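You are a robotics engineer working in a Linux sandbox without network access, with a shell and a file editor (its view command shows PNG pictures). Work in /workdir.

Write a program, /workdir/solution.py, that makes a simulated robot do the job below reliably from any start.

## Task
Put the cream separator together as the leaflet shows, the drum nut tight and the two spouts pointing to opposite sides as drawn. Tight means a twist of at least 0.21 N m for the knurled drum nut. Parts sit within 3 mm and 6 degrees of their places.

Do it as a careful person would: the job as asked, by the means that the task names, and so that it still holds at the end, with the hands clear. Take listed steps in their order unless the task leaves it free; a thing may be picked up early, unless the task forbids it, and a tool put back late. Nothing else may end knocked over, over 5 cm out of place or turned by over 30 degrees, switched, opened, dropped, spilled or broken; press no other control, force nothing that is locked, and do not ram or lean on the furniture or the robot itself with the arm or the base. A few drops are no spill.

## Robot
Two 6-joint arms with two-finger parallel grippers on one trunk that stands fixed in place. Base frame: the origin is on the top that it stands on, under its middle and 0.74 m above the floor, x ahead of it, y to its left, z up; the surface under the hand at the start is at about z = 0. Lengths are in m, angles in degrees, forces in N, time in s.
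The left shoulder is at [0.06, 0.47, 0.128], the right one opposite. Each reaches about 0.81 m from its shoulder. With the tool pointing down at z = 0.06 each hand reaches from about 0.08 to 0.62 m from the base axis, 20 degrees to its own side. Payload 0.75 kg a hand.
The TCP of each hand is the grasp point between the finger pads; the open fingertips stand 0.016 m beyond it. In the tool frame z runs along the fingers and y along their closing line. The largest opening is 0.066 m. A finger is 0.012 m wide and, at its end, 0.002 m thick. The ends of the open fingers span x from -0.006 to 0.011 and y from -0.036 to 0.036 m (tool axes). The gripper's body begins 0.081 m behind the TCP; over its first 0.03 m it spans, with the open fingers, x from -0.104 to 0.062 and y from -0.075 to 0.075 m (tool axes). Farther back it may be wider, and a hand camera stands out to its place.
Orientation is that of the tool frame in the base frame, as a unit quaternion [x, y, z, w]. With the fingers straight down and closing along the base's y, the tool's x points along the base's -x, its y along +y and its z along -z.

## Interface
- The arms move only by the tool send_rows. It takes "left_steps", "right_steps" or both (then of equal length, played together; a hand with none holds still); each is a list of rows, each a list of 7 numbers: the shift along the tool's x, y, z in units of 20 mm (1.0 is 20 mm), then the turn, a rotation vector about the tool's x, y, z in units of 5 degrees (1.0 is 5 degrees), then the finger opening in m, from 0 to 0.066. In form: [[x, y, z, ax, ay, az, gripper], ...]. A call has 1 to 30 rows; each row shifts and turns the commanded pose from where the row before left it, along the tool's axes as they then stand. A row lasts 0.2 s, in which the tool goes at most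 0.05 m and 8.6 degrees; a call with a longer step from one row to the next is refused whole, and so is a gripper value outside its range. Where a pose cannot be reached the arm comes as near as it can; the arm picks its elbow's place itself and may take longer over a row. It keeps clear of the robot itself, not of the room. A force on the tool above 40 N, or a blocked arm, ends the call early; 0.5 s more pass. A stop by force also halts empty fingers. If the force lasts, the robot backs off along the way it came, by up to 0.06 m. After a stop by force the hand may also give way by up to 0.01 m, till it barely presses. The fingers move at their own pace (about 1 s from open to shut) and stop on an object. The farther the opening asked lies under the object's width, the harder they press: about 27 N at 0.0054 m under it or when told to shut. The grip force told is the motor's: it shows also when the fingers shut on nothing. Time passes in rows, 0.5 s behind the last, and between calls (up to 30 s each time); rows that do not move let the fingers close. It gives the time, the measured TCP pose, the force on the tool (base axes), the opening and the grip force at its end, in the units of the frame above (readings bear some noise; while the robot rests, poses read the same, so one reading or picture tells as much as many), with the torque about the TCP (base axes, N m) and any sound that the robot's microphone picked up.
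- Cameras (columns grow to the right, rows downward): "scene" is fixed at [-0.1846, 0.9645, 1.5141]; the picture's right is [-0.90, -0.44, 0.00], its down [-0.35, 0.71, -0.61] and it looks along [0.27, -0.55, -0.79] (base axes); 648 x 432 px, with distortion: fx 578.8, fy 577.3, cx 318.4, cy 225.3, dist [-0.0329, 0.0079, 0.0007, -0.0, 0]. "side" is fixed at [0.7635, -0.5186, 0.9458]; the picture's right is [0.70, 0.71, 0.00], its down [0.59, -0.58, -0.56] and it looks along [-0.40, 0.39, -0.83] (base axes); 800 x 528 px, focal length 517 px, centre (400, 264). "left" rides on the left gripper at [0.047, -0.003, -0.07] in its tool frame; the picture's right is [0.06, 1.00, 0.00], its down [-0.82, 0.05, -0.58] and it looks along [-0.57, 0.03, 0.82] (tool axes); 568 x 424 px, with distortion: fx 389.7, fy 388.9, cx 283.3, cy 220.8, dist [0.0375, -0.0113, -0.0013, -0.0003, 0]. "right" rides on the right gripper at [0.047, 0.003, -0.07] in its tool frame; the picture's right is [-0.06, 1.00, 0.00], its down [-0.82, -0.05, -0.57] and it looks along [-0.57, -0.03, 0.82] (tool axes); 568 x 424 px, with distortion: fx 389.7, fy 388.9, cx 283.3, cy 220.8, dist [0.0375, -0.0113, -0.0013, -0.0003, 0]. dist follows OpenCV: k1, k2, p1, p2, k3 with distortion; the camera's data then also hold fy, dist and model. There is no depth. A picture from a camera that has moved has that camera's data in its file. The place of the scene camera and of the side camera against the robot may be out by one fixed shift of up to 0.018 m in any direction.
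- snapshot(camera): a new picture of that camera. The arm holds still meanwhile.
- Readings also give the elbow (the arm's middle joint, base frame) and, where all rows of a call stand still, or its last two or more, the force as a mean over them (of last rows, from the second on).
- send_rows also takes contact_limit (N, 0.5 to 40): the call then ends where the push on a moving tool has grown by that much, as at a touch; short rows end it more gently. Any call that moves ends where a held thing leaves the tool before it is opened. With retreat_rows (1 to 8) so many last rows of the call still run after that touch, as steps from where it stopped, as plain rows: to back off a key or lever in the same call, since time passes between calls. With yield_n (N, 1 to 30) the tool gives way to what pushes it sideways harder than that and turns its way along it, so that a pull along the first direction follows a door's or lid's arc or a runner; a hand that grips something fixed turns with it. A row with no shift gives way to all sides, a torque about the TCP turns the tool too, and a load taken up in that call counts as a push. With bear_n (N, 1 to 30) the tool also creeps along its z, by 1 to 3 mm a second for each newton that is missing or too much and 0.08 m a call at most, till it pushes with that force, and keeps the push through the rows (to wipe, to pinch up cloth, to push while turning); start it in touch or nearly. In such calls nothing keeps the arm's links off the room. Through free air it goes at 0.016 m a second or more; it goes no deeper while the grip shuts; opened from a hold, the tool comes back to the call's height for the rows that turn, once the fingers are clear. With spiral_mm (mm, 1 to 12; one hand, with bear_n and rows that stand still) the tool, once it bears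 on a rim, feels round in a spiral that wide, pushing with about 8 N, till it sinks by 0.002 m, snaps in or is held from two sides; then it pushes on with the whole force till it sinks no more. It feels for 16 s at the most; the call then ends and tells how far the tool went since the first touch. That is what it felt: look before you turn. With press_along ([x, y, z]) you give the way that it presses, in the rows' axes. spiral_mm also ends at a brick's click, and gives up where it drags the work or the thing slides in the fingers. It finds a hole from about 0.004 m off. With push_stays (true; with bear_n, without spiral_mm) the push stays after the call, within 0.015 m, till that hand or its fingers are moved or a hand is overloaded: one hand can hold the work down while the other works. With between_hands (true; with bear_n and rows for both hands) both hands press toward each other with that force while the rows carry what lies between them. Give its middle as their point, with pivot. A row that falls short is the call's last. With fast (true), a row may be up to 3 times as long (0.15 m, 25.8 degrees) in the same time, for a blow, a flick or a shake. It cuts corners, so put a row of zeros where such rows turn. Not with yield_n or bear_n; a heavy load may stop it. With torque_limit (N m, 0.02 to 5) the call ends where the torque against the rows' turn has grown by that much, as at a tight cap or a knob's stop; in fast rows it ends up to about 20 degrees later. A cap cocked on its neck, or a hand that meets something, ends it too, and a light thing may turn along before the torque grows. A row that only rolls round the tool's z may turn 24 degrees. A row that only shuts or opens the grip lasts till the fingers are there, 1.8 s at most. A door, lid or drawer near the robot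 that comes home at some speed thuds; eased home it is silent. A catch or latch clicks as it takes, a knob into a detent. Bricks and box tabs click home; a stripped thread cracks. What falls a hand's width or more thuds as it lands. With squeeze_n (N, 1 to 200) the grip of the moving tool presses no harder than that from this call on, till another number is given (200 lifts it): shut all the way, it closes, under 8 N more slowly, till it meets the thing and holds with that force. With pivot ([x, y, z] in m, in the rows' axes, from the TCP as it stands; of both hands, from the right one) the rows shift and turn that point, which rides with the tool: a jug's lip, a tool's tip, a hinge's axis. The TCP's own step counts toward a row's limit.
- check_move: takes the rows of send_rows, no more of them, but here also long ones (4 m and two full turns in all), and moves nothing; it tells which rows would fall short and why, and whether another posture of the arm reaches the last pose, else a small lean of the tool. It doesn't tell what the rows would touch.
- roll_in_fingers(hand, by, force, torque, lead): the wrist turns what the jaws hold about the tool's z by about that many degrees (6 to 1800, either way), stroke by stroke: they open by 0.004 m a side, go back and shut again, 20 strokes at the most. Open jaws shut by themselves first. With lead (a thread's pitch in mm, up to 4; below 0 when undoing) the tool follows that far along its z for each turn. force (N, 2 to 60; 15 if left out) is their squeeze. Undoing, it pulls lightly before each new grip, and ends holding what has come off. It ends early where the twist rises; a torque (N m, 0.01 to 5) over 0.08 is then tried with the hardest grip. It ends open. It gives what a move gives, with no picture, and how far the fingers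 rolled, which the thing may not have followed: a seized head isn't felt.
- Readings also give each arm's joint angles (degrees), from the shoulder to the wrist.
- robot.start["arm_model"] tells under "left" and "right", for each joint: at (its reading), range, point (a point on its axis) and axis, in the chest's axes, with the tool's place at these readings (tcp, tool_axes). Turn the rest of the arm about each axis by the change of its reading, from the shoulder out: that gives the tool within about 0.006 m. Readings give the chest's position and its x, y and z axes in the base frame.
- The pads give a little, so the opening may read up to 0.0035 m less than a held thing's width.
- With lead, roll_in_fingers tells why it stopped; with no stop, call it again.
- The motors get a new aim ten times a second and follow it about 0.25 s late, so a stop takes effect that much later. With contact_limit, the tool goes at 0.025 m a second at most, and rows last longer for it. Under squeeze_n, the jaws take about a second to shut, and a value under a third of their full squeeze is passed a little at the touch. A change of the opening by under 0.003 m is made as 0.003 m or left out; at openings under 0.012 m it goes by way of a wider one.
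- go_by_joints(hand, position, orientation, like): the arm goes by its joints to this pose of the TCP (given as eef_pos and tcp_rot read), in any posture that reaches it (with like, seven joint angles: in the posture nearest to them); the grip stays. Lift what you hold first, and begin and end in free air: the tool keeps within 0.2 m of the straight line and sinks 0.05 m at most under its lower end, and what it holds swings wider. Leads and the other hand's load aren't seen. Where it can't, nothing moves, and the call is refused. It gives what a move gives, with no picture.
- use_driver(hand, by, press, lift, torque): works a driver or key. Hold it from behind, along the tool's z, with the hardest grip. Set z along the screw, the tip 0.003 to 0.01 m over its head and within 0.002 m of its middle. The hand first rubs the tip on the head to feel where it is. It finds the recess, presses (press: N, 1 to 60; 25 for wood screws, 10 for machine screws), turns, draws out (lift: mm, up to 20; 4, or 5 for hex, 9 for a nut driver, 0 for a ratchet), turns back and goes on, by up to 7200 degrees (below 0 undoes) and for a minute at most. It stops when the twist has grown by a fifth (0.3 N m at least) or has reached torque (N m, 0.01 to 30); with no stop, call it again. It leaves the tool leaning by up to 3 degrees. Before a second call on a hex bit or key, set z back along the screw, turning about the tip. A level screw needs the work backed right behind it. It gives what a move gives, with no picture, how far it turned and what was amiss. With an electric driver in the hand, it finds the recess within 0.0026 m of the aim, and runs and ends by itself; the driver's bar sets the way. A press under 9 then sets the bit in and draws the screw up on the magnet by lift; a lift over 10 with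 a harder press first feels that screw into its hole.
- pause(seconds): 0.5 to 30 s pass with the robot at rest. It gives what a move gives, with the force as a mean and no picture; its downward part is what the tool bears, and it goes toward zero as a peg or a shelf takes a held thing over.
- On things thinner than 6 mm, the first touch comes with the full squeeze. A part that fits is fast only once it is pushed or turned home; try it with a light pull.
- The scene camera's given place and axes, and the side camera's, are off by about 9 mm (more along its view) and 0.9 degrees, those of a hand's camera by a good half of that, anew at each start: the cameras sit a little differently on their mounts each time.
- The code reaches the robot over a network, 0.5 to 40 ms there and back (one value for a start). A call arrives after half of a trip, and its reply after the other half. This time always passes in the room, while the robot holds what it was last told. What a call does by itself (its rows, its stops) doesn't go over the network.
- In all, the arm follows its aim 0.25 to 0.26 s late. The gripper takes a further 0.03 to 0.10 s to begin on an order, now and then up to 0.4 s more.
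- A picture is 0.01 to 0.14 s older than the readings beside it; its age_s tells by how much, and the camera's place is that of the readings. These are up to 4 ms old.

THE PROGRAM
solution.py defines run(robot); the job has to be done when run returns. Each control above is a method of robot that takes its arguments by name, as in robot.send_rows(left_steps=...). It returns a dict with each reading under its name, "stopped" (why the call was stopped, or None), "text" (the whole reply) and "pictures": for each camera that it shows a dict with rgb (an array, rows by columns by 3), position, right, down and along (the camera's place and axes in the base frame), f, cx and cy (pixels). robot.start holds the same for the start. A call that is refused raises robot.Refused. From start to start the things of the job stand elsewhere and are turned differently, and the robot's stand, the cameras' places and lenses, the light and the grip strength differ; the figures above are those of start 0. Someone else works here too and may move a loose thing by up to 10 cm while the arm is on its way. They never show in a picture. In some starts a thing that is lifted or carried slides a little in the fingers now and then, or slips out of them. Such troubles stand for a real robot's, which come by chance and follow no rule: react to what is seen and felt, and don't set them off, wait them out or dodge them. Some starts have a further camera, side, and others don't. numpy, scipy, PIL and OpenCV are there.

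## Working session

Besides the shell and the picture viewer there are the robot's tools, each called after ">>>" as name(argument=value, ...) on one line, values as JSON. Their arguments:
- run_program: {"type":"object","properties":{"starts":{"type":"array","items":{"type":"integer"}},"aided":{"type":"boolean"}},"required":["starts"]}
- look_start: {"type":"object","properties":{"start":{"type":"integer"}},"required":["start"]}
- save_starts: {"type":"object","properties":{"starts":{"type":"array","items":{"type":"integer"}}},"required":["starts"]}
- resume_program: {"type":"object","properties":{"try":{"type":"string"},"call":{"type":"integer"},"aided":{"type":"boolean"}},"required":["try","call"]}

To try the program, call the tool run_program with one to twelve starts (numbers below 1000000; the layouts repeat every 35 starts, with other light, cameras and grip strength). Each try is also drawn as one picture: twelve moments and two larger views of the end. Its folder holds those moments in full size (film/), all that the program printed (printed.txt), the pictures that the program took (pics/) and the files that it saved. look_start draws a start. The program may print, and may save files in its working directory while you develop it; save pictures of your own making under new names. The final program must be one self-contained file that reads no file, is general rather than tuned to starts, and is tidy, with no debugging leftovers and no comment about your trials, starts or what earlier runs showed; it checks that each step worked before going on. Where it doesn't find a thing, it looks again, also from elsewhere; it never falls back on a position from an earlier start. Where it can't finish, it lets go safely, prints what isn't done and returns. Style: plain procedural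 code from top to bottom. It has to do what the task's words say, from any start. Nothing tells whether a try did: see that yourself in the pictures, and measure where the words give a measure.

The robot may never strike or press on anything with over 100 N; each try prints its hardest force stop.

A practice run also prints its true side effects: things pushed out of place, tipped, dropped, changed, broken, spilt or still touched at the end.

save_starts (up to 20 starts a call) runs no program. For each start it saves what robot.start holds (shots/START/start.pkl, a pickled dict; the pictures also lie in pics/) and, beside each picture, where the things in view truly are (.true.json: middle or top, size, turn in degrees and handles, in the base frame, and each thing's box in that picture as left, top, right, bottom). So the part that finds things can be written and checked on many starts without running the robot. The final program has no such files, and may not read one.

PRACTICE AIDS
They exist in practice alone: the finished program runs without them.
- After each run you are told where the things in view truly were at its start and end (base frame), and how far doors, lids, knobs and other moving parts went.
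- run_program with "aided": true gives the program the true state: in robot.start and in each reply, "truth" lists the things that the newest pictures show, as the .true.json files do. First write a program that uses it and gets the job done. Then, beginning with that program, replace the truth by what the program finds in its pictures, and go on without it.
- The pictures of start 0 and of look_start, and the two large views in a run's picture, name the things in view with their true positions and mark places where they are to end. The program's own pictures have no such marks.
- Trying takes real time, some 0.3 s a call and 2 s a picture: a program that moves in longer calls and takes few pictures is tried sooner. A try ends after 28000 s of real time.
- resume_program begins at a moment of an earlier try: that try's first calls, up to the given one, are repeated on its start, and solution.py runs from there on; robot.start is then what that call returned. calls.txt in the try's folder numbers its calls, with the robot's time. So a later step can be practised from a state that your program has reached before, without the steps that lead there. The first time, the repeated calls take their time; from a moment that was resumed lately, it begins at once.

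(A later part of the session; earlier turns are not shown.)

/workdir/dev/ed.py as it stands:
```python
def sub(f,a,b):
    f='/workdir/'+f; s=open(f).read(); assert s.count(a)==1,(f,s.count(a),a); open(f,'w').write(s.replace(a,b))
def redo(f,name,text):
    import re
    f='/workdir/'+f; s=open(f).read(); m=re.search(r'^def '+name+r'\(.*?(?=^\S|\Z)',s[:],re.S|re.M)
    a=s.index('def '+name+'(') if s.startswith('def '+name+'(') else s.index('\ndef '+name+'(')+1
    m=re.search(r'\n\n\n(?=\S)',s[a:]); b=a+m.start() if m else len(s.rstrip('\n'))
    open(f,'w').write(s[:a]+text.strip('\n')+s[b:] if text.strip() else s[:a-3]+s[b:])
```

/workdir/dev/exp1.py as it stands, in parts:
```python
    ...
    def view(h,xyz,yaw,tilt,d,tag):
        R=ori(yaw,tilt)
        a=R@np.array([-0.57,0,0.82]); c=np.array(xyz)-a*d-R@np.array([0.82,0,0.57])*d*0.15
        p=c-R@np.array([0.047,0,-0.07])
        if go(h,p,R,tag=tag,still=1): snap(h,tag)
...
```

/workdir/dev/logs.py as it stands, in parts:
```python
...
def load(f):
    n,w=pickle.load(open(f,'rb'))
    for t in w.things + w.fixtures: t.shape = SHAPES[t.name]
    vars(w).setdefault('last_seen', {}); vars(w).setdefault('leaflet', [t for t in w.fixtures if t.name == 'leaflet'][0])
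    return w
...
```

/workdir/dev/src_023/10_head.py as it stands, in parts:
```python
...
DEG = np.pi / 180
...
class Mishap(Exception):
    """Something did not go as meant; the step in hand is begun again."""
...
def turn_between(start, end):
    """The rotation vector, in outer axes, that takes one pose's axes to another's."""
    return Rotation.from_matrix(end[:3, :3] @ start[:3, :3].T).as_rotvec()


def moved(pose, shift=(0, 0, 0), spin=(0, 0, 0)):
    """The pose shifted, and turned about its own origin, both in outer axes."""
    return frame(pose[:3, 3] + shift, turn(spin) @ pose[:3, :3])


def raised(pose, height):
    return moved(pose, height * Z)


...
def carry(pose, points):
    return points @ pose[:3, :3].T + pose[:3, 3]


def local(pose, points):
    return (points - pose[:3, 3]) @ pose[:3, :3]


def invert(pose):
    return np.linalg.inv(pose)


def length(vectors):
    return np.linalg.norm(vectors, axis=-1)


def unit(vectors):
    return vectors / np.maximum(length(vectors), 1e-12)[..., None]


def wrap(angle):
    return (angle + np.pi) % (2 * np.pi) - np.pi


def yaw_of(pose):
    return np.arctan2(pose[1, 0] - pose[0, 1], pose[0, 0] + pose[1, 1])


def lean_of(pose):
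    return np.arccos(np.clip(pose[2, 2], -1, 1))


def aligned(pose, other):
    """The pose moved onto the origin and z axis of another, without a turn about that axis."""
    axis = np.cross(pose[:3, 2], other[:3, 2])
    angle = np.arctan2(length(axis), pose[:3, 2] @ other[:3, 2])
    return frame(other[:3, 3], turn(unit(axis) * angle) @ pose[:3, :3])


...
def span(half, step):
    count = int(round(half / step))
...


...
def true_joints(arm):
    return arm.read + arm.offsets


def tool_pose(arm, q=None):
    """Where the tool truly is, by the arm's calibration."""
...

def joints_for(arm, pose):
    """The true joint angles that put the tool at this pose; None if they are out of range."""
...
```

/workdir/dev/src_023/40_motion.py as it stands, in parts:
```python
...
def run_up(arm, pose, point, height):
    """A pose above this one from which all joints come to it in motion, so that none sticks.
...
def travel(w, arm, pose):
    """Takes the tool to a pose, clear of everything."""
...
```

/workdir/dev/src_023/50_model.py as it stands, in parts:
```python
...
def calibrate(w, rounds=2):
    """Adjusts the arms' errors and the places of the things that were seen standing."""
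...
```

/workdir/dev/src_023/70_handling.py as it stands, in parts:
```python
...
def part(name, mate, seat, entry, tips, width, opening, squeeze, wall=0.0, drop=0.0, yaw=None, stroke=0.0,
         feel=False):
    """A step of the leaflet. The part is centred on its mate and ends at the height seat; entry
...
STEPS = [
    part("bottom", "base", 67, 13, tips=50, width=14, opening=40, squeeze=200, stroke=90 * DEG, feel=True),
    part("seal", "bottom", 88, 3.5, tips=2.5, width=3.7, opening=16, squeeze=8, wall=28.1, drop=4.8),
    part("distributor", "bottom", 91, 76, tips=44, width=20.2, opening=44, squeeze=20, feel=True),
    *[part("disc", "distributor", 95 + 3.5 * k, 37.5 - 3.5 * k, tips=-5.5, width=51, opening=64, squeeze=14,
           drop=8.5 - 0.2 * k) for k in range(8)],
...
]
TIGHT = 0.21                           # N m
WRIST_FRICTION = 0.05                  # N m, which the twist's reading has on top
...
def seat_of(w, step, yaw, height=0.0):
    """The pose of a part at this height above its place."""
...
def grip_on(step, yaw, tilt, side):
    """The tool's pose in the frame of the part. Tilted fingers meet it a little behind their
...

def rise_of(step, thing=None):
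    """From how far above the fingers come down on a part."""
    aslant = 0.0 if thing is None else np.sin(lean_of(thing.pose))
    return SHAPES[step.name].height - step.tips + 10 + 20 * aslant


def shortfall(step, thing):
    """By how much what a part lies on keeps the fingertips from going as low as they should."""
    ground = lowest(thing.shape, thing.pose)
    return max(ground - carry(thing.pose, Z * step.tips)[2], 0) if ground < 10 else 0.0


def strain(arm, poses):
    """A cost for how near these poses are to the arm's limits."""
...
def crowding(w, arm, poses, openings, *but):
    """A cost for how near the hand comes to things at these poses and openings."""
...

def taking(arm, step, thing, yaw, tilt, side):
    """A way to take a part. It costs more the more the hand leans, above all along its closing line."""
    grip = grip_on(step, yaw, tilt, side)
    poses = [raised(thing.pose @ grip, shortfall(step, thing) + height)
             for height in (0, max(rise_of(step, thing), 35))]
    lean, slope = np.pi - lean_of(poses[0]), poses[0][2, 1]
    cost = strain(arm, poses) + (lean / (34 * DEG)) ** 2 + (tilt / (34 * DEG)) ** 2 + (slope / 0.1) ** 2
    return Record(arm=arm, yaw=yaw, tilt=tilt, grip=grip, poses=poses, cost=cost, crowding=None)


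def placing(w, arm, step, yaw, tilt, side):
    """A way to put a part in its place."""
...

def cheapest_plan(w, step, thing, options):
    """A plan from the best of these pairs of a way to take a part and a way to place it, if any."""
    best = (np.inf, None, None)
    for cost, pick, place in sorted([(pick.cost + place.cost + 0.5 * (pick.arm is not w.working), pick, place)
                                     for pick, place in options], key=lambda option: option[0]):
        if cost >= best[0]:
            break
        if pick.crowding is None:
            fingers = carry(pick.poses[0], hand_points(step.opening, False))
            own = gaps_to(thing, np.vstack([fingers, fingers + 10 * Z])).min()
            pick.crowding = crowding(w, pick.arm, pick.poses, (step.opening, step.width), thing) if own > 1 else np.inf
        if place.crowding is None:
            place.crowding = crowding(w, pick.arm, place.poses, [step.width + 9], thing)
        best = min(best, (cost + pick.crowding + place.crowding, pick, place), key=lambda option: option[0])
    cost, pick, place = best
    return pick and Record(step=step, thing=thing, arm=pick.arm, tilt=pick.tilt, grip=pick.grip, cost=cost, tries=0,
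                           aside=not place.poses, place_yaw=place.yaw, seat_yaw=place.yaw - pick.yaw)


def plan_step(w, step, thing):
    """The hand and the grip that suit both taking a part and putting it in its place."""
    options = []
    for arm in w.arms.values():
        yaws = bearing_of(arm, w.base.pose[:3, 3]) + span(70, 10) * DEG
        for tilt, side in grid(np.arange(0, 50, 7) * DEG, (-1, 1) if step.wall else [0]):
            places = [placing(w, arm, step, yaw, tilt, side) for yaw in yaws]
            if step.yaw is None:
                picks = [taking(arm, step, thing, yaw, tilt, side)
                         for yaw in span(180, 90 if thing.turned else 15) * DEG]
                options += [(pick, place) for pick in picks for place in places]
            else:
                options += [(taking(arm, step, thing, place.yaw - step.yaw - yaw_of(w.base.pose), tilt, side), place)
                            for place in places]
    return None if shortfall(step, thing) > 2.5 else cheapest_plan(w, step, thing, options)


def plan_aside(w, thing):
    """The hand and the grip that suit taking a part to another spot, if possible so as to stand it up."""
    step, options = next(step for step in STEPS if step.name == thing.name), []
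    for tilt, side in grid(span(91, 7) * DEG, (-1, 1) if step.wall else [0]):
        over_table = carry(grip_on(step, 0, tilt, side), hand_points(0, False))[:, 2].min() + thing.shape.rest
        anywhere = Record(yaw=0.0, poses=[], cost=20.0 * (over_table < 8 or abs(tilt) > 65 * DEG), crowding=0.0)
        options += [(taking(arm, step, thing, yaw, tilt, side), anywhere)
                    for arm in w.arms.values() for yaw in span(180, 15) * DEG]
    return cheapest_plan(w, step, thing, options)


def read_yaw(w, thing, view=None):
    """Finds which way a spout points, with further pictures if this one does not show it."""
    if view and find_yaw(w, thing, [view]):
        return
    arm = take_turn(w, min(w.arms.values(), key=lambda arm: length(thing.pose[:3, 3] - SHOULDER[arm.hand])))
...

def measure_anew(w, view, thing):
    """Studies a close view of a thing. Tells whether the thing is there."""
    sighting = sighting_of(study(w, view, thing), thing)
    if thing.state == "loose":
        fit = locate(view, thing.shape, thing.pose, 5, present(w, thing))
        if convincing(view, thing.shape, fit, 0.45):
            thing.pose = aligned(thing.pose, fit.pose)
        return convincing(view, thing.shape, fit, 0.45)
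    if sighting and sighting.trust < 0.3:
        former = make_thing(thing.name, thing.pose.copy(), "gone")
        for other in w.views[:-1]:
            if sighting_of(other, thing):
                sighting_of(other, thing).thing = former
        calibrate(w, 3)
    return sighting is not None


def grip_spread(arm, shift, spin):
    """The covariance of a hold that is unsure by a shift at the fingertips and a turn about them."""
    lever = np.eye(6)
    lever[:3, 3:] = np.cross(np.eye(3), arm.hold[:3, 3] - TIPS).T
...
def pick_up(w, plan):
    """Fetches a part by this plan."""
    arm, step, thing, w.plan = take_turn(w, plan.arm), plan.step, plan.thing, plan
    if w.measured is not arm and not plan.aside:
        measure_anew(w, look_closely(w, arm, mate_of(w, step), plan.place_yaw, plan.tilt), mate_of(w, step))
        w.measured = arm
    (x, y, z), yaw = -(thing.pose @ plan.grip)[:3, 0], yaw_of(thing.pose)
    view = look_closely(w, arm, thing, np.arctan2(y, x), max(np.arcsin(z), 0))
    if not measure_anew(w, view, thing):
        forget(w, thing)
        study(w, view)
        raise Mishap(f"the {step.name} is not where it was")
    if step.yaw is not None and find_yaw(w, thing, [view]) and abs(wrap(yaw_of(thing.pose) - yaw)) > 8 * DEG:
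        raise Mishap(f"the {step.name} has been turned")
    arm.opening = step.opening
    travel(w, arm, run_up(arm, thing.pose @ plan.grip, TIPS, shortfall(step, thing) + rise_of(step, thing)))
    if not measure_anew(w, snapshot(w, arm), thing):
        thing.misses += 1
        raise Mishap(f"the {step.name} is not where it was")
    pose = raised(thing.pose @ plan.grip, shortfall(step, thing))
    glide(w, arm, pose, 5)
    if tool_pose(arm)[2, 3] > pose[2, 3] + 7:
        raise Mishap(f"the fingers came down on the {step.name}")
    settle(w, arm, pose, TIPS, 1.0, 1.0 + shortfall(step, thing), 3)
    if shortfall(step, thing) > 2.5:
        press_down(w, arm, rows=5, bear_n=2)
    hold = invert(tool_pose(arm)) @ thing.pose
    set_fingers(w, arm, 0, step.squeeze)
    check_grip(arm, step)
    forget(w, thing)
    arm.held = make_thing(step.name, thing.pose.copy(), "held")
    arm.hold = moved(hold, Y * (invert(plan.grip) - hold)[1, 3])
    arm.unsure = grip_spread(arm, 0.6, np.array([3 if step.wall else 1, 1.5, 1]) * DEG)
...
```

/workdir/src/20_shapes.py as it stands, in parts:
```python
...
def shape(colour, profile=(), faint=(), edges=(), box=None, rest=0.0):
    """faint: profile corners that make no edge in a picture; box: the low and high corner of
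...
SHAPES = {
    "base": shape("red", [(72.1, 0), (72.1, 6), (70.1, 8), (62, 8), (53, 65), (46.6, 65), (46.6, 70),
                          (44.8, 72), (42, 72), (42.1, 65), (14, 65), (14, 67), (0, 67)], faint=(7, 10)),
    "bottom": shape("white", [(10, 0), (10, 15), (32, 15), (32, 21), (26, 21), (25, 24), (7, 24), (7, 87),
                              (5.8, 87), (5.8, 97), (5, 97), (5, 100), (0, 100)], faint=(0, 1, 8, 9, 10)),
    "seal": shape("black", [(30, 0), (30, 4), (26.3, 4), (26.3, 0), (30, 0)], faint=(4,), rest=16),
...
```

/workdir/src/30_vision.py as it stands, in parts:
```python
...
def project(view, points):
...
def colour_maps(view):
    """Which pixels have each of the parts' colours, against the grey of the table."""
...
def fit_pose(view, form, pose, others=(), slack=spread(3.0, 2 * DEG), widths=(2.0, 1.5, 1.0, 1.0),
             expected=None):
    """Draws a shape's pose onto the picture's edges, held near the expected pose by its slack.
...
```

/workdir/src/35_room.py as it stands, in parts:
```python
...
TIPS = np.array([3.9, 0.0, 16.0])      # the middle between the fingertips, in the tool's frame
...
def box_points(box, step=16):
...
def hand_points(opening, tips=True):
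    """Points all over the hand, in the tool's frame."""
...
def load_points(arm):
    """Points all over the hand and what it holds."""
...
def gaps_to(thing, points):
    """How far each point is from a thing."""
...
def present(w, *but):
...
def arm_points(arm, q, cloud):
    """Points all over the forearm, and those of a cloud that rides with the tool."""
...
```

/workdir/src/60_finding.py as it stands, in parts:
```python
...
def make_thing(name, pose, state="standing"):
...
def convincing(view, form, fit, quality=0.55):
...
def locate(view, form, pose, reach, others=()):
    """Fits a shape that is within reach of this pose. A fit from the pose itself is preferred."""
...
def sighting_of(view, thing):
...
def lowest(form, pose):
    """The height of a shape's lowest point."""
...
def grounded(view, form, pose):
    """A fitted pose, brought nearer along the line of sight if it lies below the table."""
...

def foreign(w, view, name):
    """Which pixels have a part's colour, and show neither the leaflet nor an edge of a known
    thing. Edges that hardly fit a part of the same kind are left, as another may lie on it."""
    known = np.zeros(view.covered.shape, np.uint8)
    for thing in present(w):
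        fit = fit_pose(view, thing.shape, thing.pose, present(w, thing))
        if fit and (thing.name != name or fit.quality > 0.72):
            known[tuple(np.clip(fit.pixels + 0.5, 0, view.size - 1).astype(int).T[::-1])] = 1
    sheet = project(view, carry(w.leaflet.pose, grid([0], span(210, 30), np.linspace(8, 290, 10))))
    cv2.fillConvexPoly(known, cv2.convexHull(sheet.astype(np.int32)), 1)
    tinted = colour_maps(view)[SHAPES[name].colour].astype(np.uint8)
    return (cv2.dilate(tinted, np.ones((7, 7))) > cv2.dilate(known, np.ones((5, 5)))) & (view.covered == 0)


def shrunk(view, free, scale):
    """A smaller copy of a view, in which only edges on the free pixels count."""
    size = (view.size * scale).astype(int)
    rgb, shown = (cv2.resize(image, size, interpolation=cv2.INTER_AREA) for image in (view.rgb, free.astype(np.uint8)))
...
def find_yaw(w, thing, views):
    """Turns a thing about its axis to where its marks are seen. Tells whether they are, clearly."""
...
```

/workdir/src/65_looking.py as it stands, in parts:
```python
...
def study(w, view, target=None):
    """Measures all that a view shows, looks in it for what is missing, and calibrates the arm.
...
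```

View /workdir/dev/v/a.png

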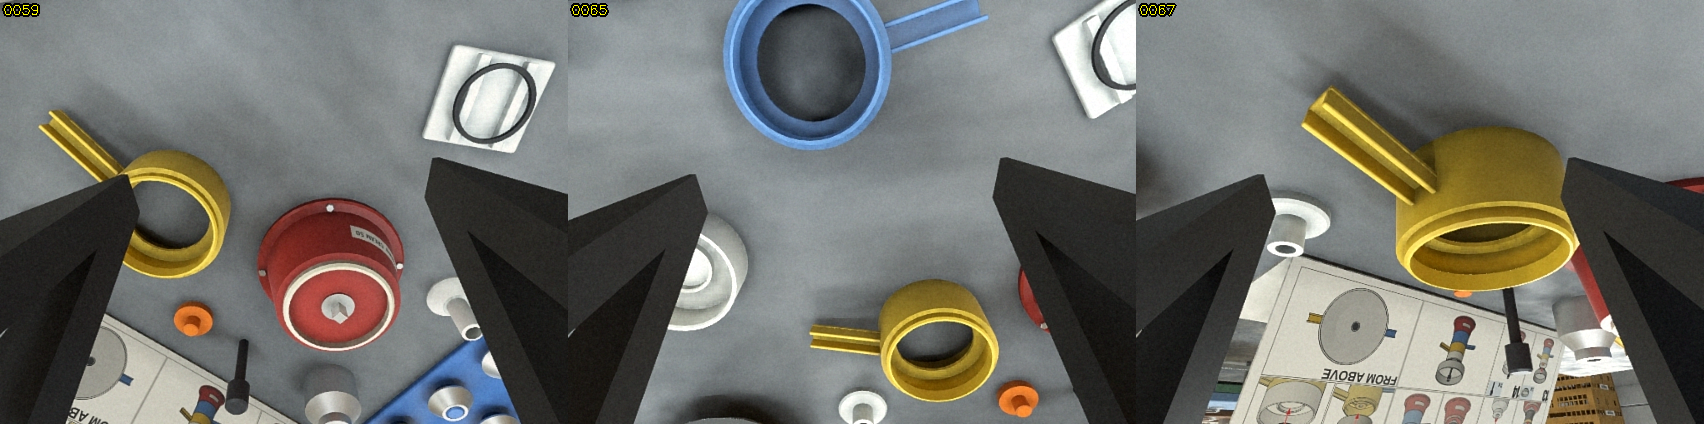

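```bash
cd /workdir; python - <<'E'
import sys; sys.path.insert(0,'/workdir/dev')
from ed import *
redo('src/60_finding.py','foreign','''
def foreign(w, view, name):
    """Which pixels have a part's colour, and show no leaflet, channel or edge of a known thing.
    Edges that hardly fit a part of the same kind are left, as another may lie on that."""
    known = np.zeros(view.covered.shape, np.uint8)
    for thing in present(w) + [w.leaflet]:
        fit = thing is not w.leaflet and fit_pose(view, thing.shape, thing.pose, present(w, thing))
        if fit and (thing.name != name or fit.quality > 0.72):
            known[tuple(np.clip(fit.pixels + 0.5, 0, view.size - 1).astype(int).T[::-1])] = 1
        if thing.shape.box is not None:
            points = carry(thing.pose, box_points(thing.shape.box))
            points = points[(points[:, 2] > 8) & (local(view.pose, points)[:, 2] > 10)]
            if len(points):
                cv2.fillConvexPoly(known, cv2.convexHull(project(view, points).astype(np.int32)), 1)
    tinted = colour_maps(view)[SHAPES[name].colour].astype(np.uint8)
    return (cv2.dilate(tinted, np.ones((7, 7))) > cv2.dilate(known, np.ones((5, 5)))) & (view.covered == 0)
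''')
H='src/70_handling.py'
sub(H,'''TIGHT = 0.21 ''','''RIM_GRIPS = {                          # for parts that cannot be taken from their top
    "top disc": dict(tips=-5.5, width=51, opening=64),
    "hood": dict(tips=-2, width=3.8, opening=22, wall=29.1),
    "float": dict(tips=-0.5, width=40, opening=56),
}
TIGHT = 0.21 ''')
redo(H,'shortfall','''
def shortfall(thing, grip):
    """By how much what a part lies on keeps the fingertips from going as low as they should."""
    ground = lowest(thing.shape, thing.pose)
    return max(ground - carry(thing.pose @ grip, TIPS)[2], 0) if ground < 10 else 0.0


def way_out(step, thing, grip):
    """The way by which the fingers come to a part: from above, but to a wall along that."""
    return -np.sign(grip[2, 2]) * thing.pose[:3, 2] if step.wall else Z
''')
redo(H,'rise_of','''
def rise_of(step, thing=None):
    """From how far away the fingers come straight to a part."""
    form, lean = SHAPES[step.name], 0.0 if thing is None else lean_of(thing.pose)
    return (form.height - step.tips if lean < 120 * DEG else max(step.tips, 5)) + 10 + 20 * np.sin(lean)
''')
redo(H,'taking','''
def taking(arm, step, thing, yaw, tilt, side):
    """A way to take a part. It costs more the more the hand leans, above all along its closing line."""
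    grip = grip_on(step, yaw, tilt, side)
    short = shortfall(thing, grip)
    pose = raised(thing.pose @ grip, short)
    poses = [pose, moved(pose, way_out(step, thing, grip) * max(rise_of(step, thing), 35))]
    cost = np.inf if pose[2, 2] > -0.2 else (strain(arm, poses) + ((np.pi - lean_of(pose)) / (34 * DEG)) ** 2
                                             + (tilt / (34 * DEG)) ** 2 + (pose[2, 1] / 0.1) ** 2)
    return Record(arm=arm, step=step, yaw=yaw, tilt=tilt, grip=grip, short=short, poses=poses, cost=cost, crowding=None)
''')
redo(H,'cheapest_plan','''
def pick_crowding(w, thing, pick, aside):
    """A cost for how near the hand comes to things when it takes a part, that part included."""
    step, (pose, away) = pick.step, pick.poses
    fingers = carry(pose, hand_points(step.opening, False))
    closed = carry(pose, hand_points(step.width + 4))
    if (gaps_to(thing, np.vstack([fingers, fingers + 10 * unit((away - pose)[:3, 3])])).min() <= 1
            or (aside and gaps_to(thing, closed).min() == 0)):
        return np.inf
    return crowding(w, pick.arm, pick.poses, (step.opening, step.width), thing)


def cheapest_plan(w, thing, options):
    """A plan from the best of these pairs of a way to take a part and a way to place it, if any."""
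    best = (np.inf, None, None)
    for cost, pick, place in sorted([(pick.cost + place.cost + 0.5 * (pick.arm is not w.working), pick, place)
                                     for pick, place in options], key=lambda option: option[0]):
        if cost >= best[0]:
            break
        if pick.crowding is None:
            pick.crowding = pick_crowding(w, thing, pick, not place.poses)
        if place.crowding is None:
            place.crowding = crowding(w, pick.arm, place.poses, [pick.step.width + 9], thing)
        best = min(best, (cost + pick.crowding + place.crowding, pick, place), key=lambda option: option[0])
    cost, pick, place = best
    return pick and Record(step=pick.step, thing=thing, arm=pick.arm, tilt=pick.tilt, grip=pick.grip, cost=cost,
                           tries=0, aside=not place.poses, place_yaw=place.yaw, seat_yaw=place.yaw - pick.yaw)
''')
sub(H,'''    return None if shortfall(step, thing) > 2.5 else cheapest_plan(w, step, thing, options)''','''    return cheapest_plan(w, thing, [(pick, place) for pick, place in options if pick.short < 2.5])''')
redo(H,'plan_aside','''
def plan_aside(w, thing):
    """The hand and the grip that suit taking a part to another spot, if possible so as to stand it up."""
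    usual, options = next(step for step in STEPS if step.name == thing.name), []
    for changes in filter(None, (vars(usual), RIM_GRIPS.get(thing.name))):
        for tilt in span(175, 7) * DEG:
            step = Record(**{**vars(usual), **changes})
            step.tips += 5.5 * (1 - np.cos(tilt))
            for side in (-1, 1) if step.wall else [0]:
                over_table = carry(grip_on(step, 0, tilt, side), hand_points(0, False))[:, 2].min() + thing.shape.rest
                anywhere = Record(yaw=0.0, poses=[], cost=12.0 * (over_table < 8 or abs(tilt) > 65 * DEG), crowding=0.0)
                options += [(taking(arm, step, thing, yaw, tilt, side), anywhere)
                            for arm in w.arms.values() for yaw in span(170, 10) * DEG]
    return cheapest_plan(w, thing, options)
''')
redo(H,'measure_anew','''
def measure_anew(w, view, thing):
    """Studies a close view of a thing. Tells whether the thing is there."""
    sighting, form = sighting_of(study(w, view, thing), thing), thing.shape
    if thing.state == "loose":
        fit = locate(view, form, thing.pose, 5, present(w, thing))
        if convincing(view, form, fit, 0.45):
            thing.pose = aligned(thing.pose, grounded(view, form, fit.pose))
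        return convincing(view, form, fit, 0.45)
    if sighting and sighting.trust < 0.3:
        former, seen = make_thing(thing.name, thing.pose.copy(), "gone"), view.pose @ sighting.pose
        lies = thing.state == "standing" and (abs(seen[2, 3] - form.rest) > 5 or lean_of(seen) > 6 * DEG)
        for other in w.views if lies else w.views[:-1]:
            if sighting_of(other, thing):
                sighting_of(other, thing).thing = former
        calibrate(w, 3)
        if lies:
            thing.pose, thing.state = aligned(thing.pose, grounded(view, form, seen)), "loose"
    return sighting is not None
''')
sub(H,'''    (x, y, z), yaw = -(thing.pose @ plan.grip)[:3, 0], yaw_of(thing.pose)
''','''    (x, y, z), planned = -(thing.pose @ plan.grip)[:3, 0], thing.pose.copy()
''')
sub(H,'''    if step.yaw is not None and find_yaw(w, thing, [view]) and abs(wrap(yaw_of(thing.pose) - yaw)) > 8 * DEG:
        raise Mishap(f"the {step.name} has been turned")
    arm.opening = step.opening
    travel(w, arm, run_up(arm, thing.pose @ plan.grip, TIPS, shortfall(step, thing) + rise_of(step, thing)))
''','''    if step.yaw is not None and lean_of(thing.pose) < 45 * DEG:
        find_yaw(w, thing, [view])
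    if length(turn_between(planned, thing.pose)) > 8 * DEG:
        raise Mishap(f"the {step.name} has been turned")
    arm.opening, start = step.opening, run_up(arm, thing.pose @ plan.grip, TIPS, shortfall(thing, plan.grip))
    travel(w, arm, moved(start, way_out(step, thing, plan.grip) * rise_of(step, thing)))
''')
sub(H,'''    pose = raised(thing.pose @ plan.grip, shortfall(step, thing))
    glide''','''    short = shortfall(thing, plan.grip)
    pose = raised(thing.pose @ plan.grip, short)
    glide''')
sub(H,'''1.0, 1.0 + shortfall(step, thing), 3)
    if shortfall(step, thing) > 2.5:''','''1.0, 1.0 + short, 3)
    if short > 2.5:''')
E
grep -n "shortfall\|cheapest_plan" src/*.py dev/harness.py dev/e*.py | cut -c1-160
cat > dev/t19.py <<'E'
"""why no clear way"""
import sys; sys.path.insert(0,'/workdir/dev')
from logs import *
for run,n in (('48',239),('51',130),('52',131)):
    f=[f for f in sorted(glob.glob(f'/workdir/runs/023_start{run}/ck/*mishap.pkl')) if int(os.path.basename(f)[:4])>=n][0]; w=load(f); arm=w.working
    print(run,f[-16:],arm.hand,arm.held and arm.held.name,tool_pose(arm)[:3,3],(true_joints(arm)/DEG).round(), 'plan',w.plan.step.name,w.plan.thing.pose[:3,3],w.plan.cost)
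    pts=arm_points(arm,true_joints(arm),load_points(arm)); print('  ',[(t.name,round(float(gaps_to(t,pts).min()),1)) for t in present(w,arm.held)+w.fixtures if gaps_to(t,pts).min()<20], pts[:,2].min())
    if arm.held:
        step=w.plan.step; q=joints_for(arm,seat_of(w,step,w.plan.seat_yaw,0)@invert(arm.hold)) if step.name!='bowl' and 'spout' not in step.name else None
E
python dev/t19.py
```

```text
src/70_handling.py:74:def shortfall(thing, grip):
src/70_handling.py:105:    short = shortfall(thing, grip)
src/70_handling.py:132:def cheapest_plan(w, thing, options):
src/70_handling.py:163:    return cheapest_plan(w, thing, [(pick, place) for pick, place in options if pick.short < 2.5])
src/70_handling.py:178:    return cheapest_plan(w, thing, options)
src/70_handling.py:275:    arm.opening, start = step.opening, run_up(arm, thing.pose @ plan.grip, TIPS, shortfall(thing, plan.grip))
src/70_handling.py:280:    short = shortfall(thing, plan.grip)
dev/harness.py:99:_wrap('cheapest_plan', _plan, lambda *a: _time.process_time())
48 /0239_mishap.pkl right bowl [ 476.84 -422.77   90.05] [  8.   4. 114.  -5.  40.  10.] plan bowl [ 478.03 -338.23    0.3 ] 1.1798762084157404
   [('cream spout', 0.0)] 25.42978022299834
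51 /0130_mishap.pkl right cream spout [ 510.43 -291.35   89.61] [ 20.  21.  88.   4.  60. -16.] plan cream spout [ 538.69 -327.75    4.96] 1.1526572747429151
   [('holder', 7.5), ('tap', 0.0)] 25.90381845900572
52 /0131_mishap.pkl right None [362.32 -74.29  96.68] [ 61.  22.  87. -24.  60.  71.] plan float [443.21 -74.62   0.  ] 8.799649968329236
   [] 78.49113141828398
```

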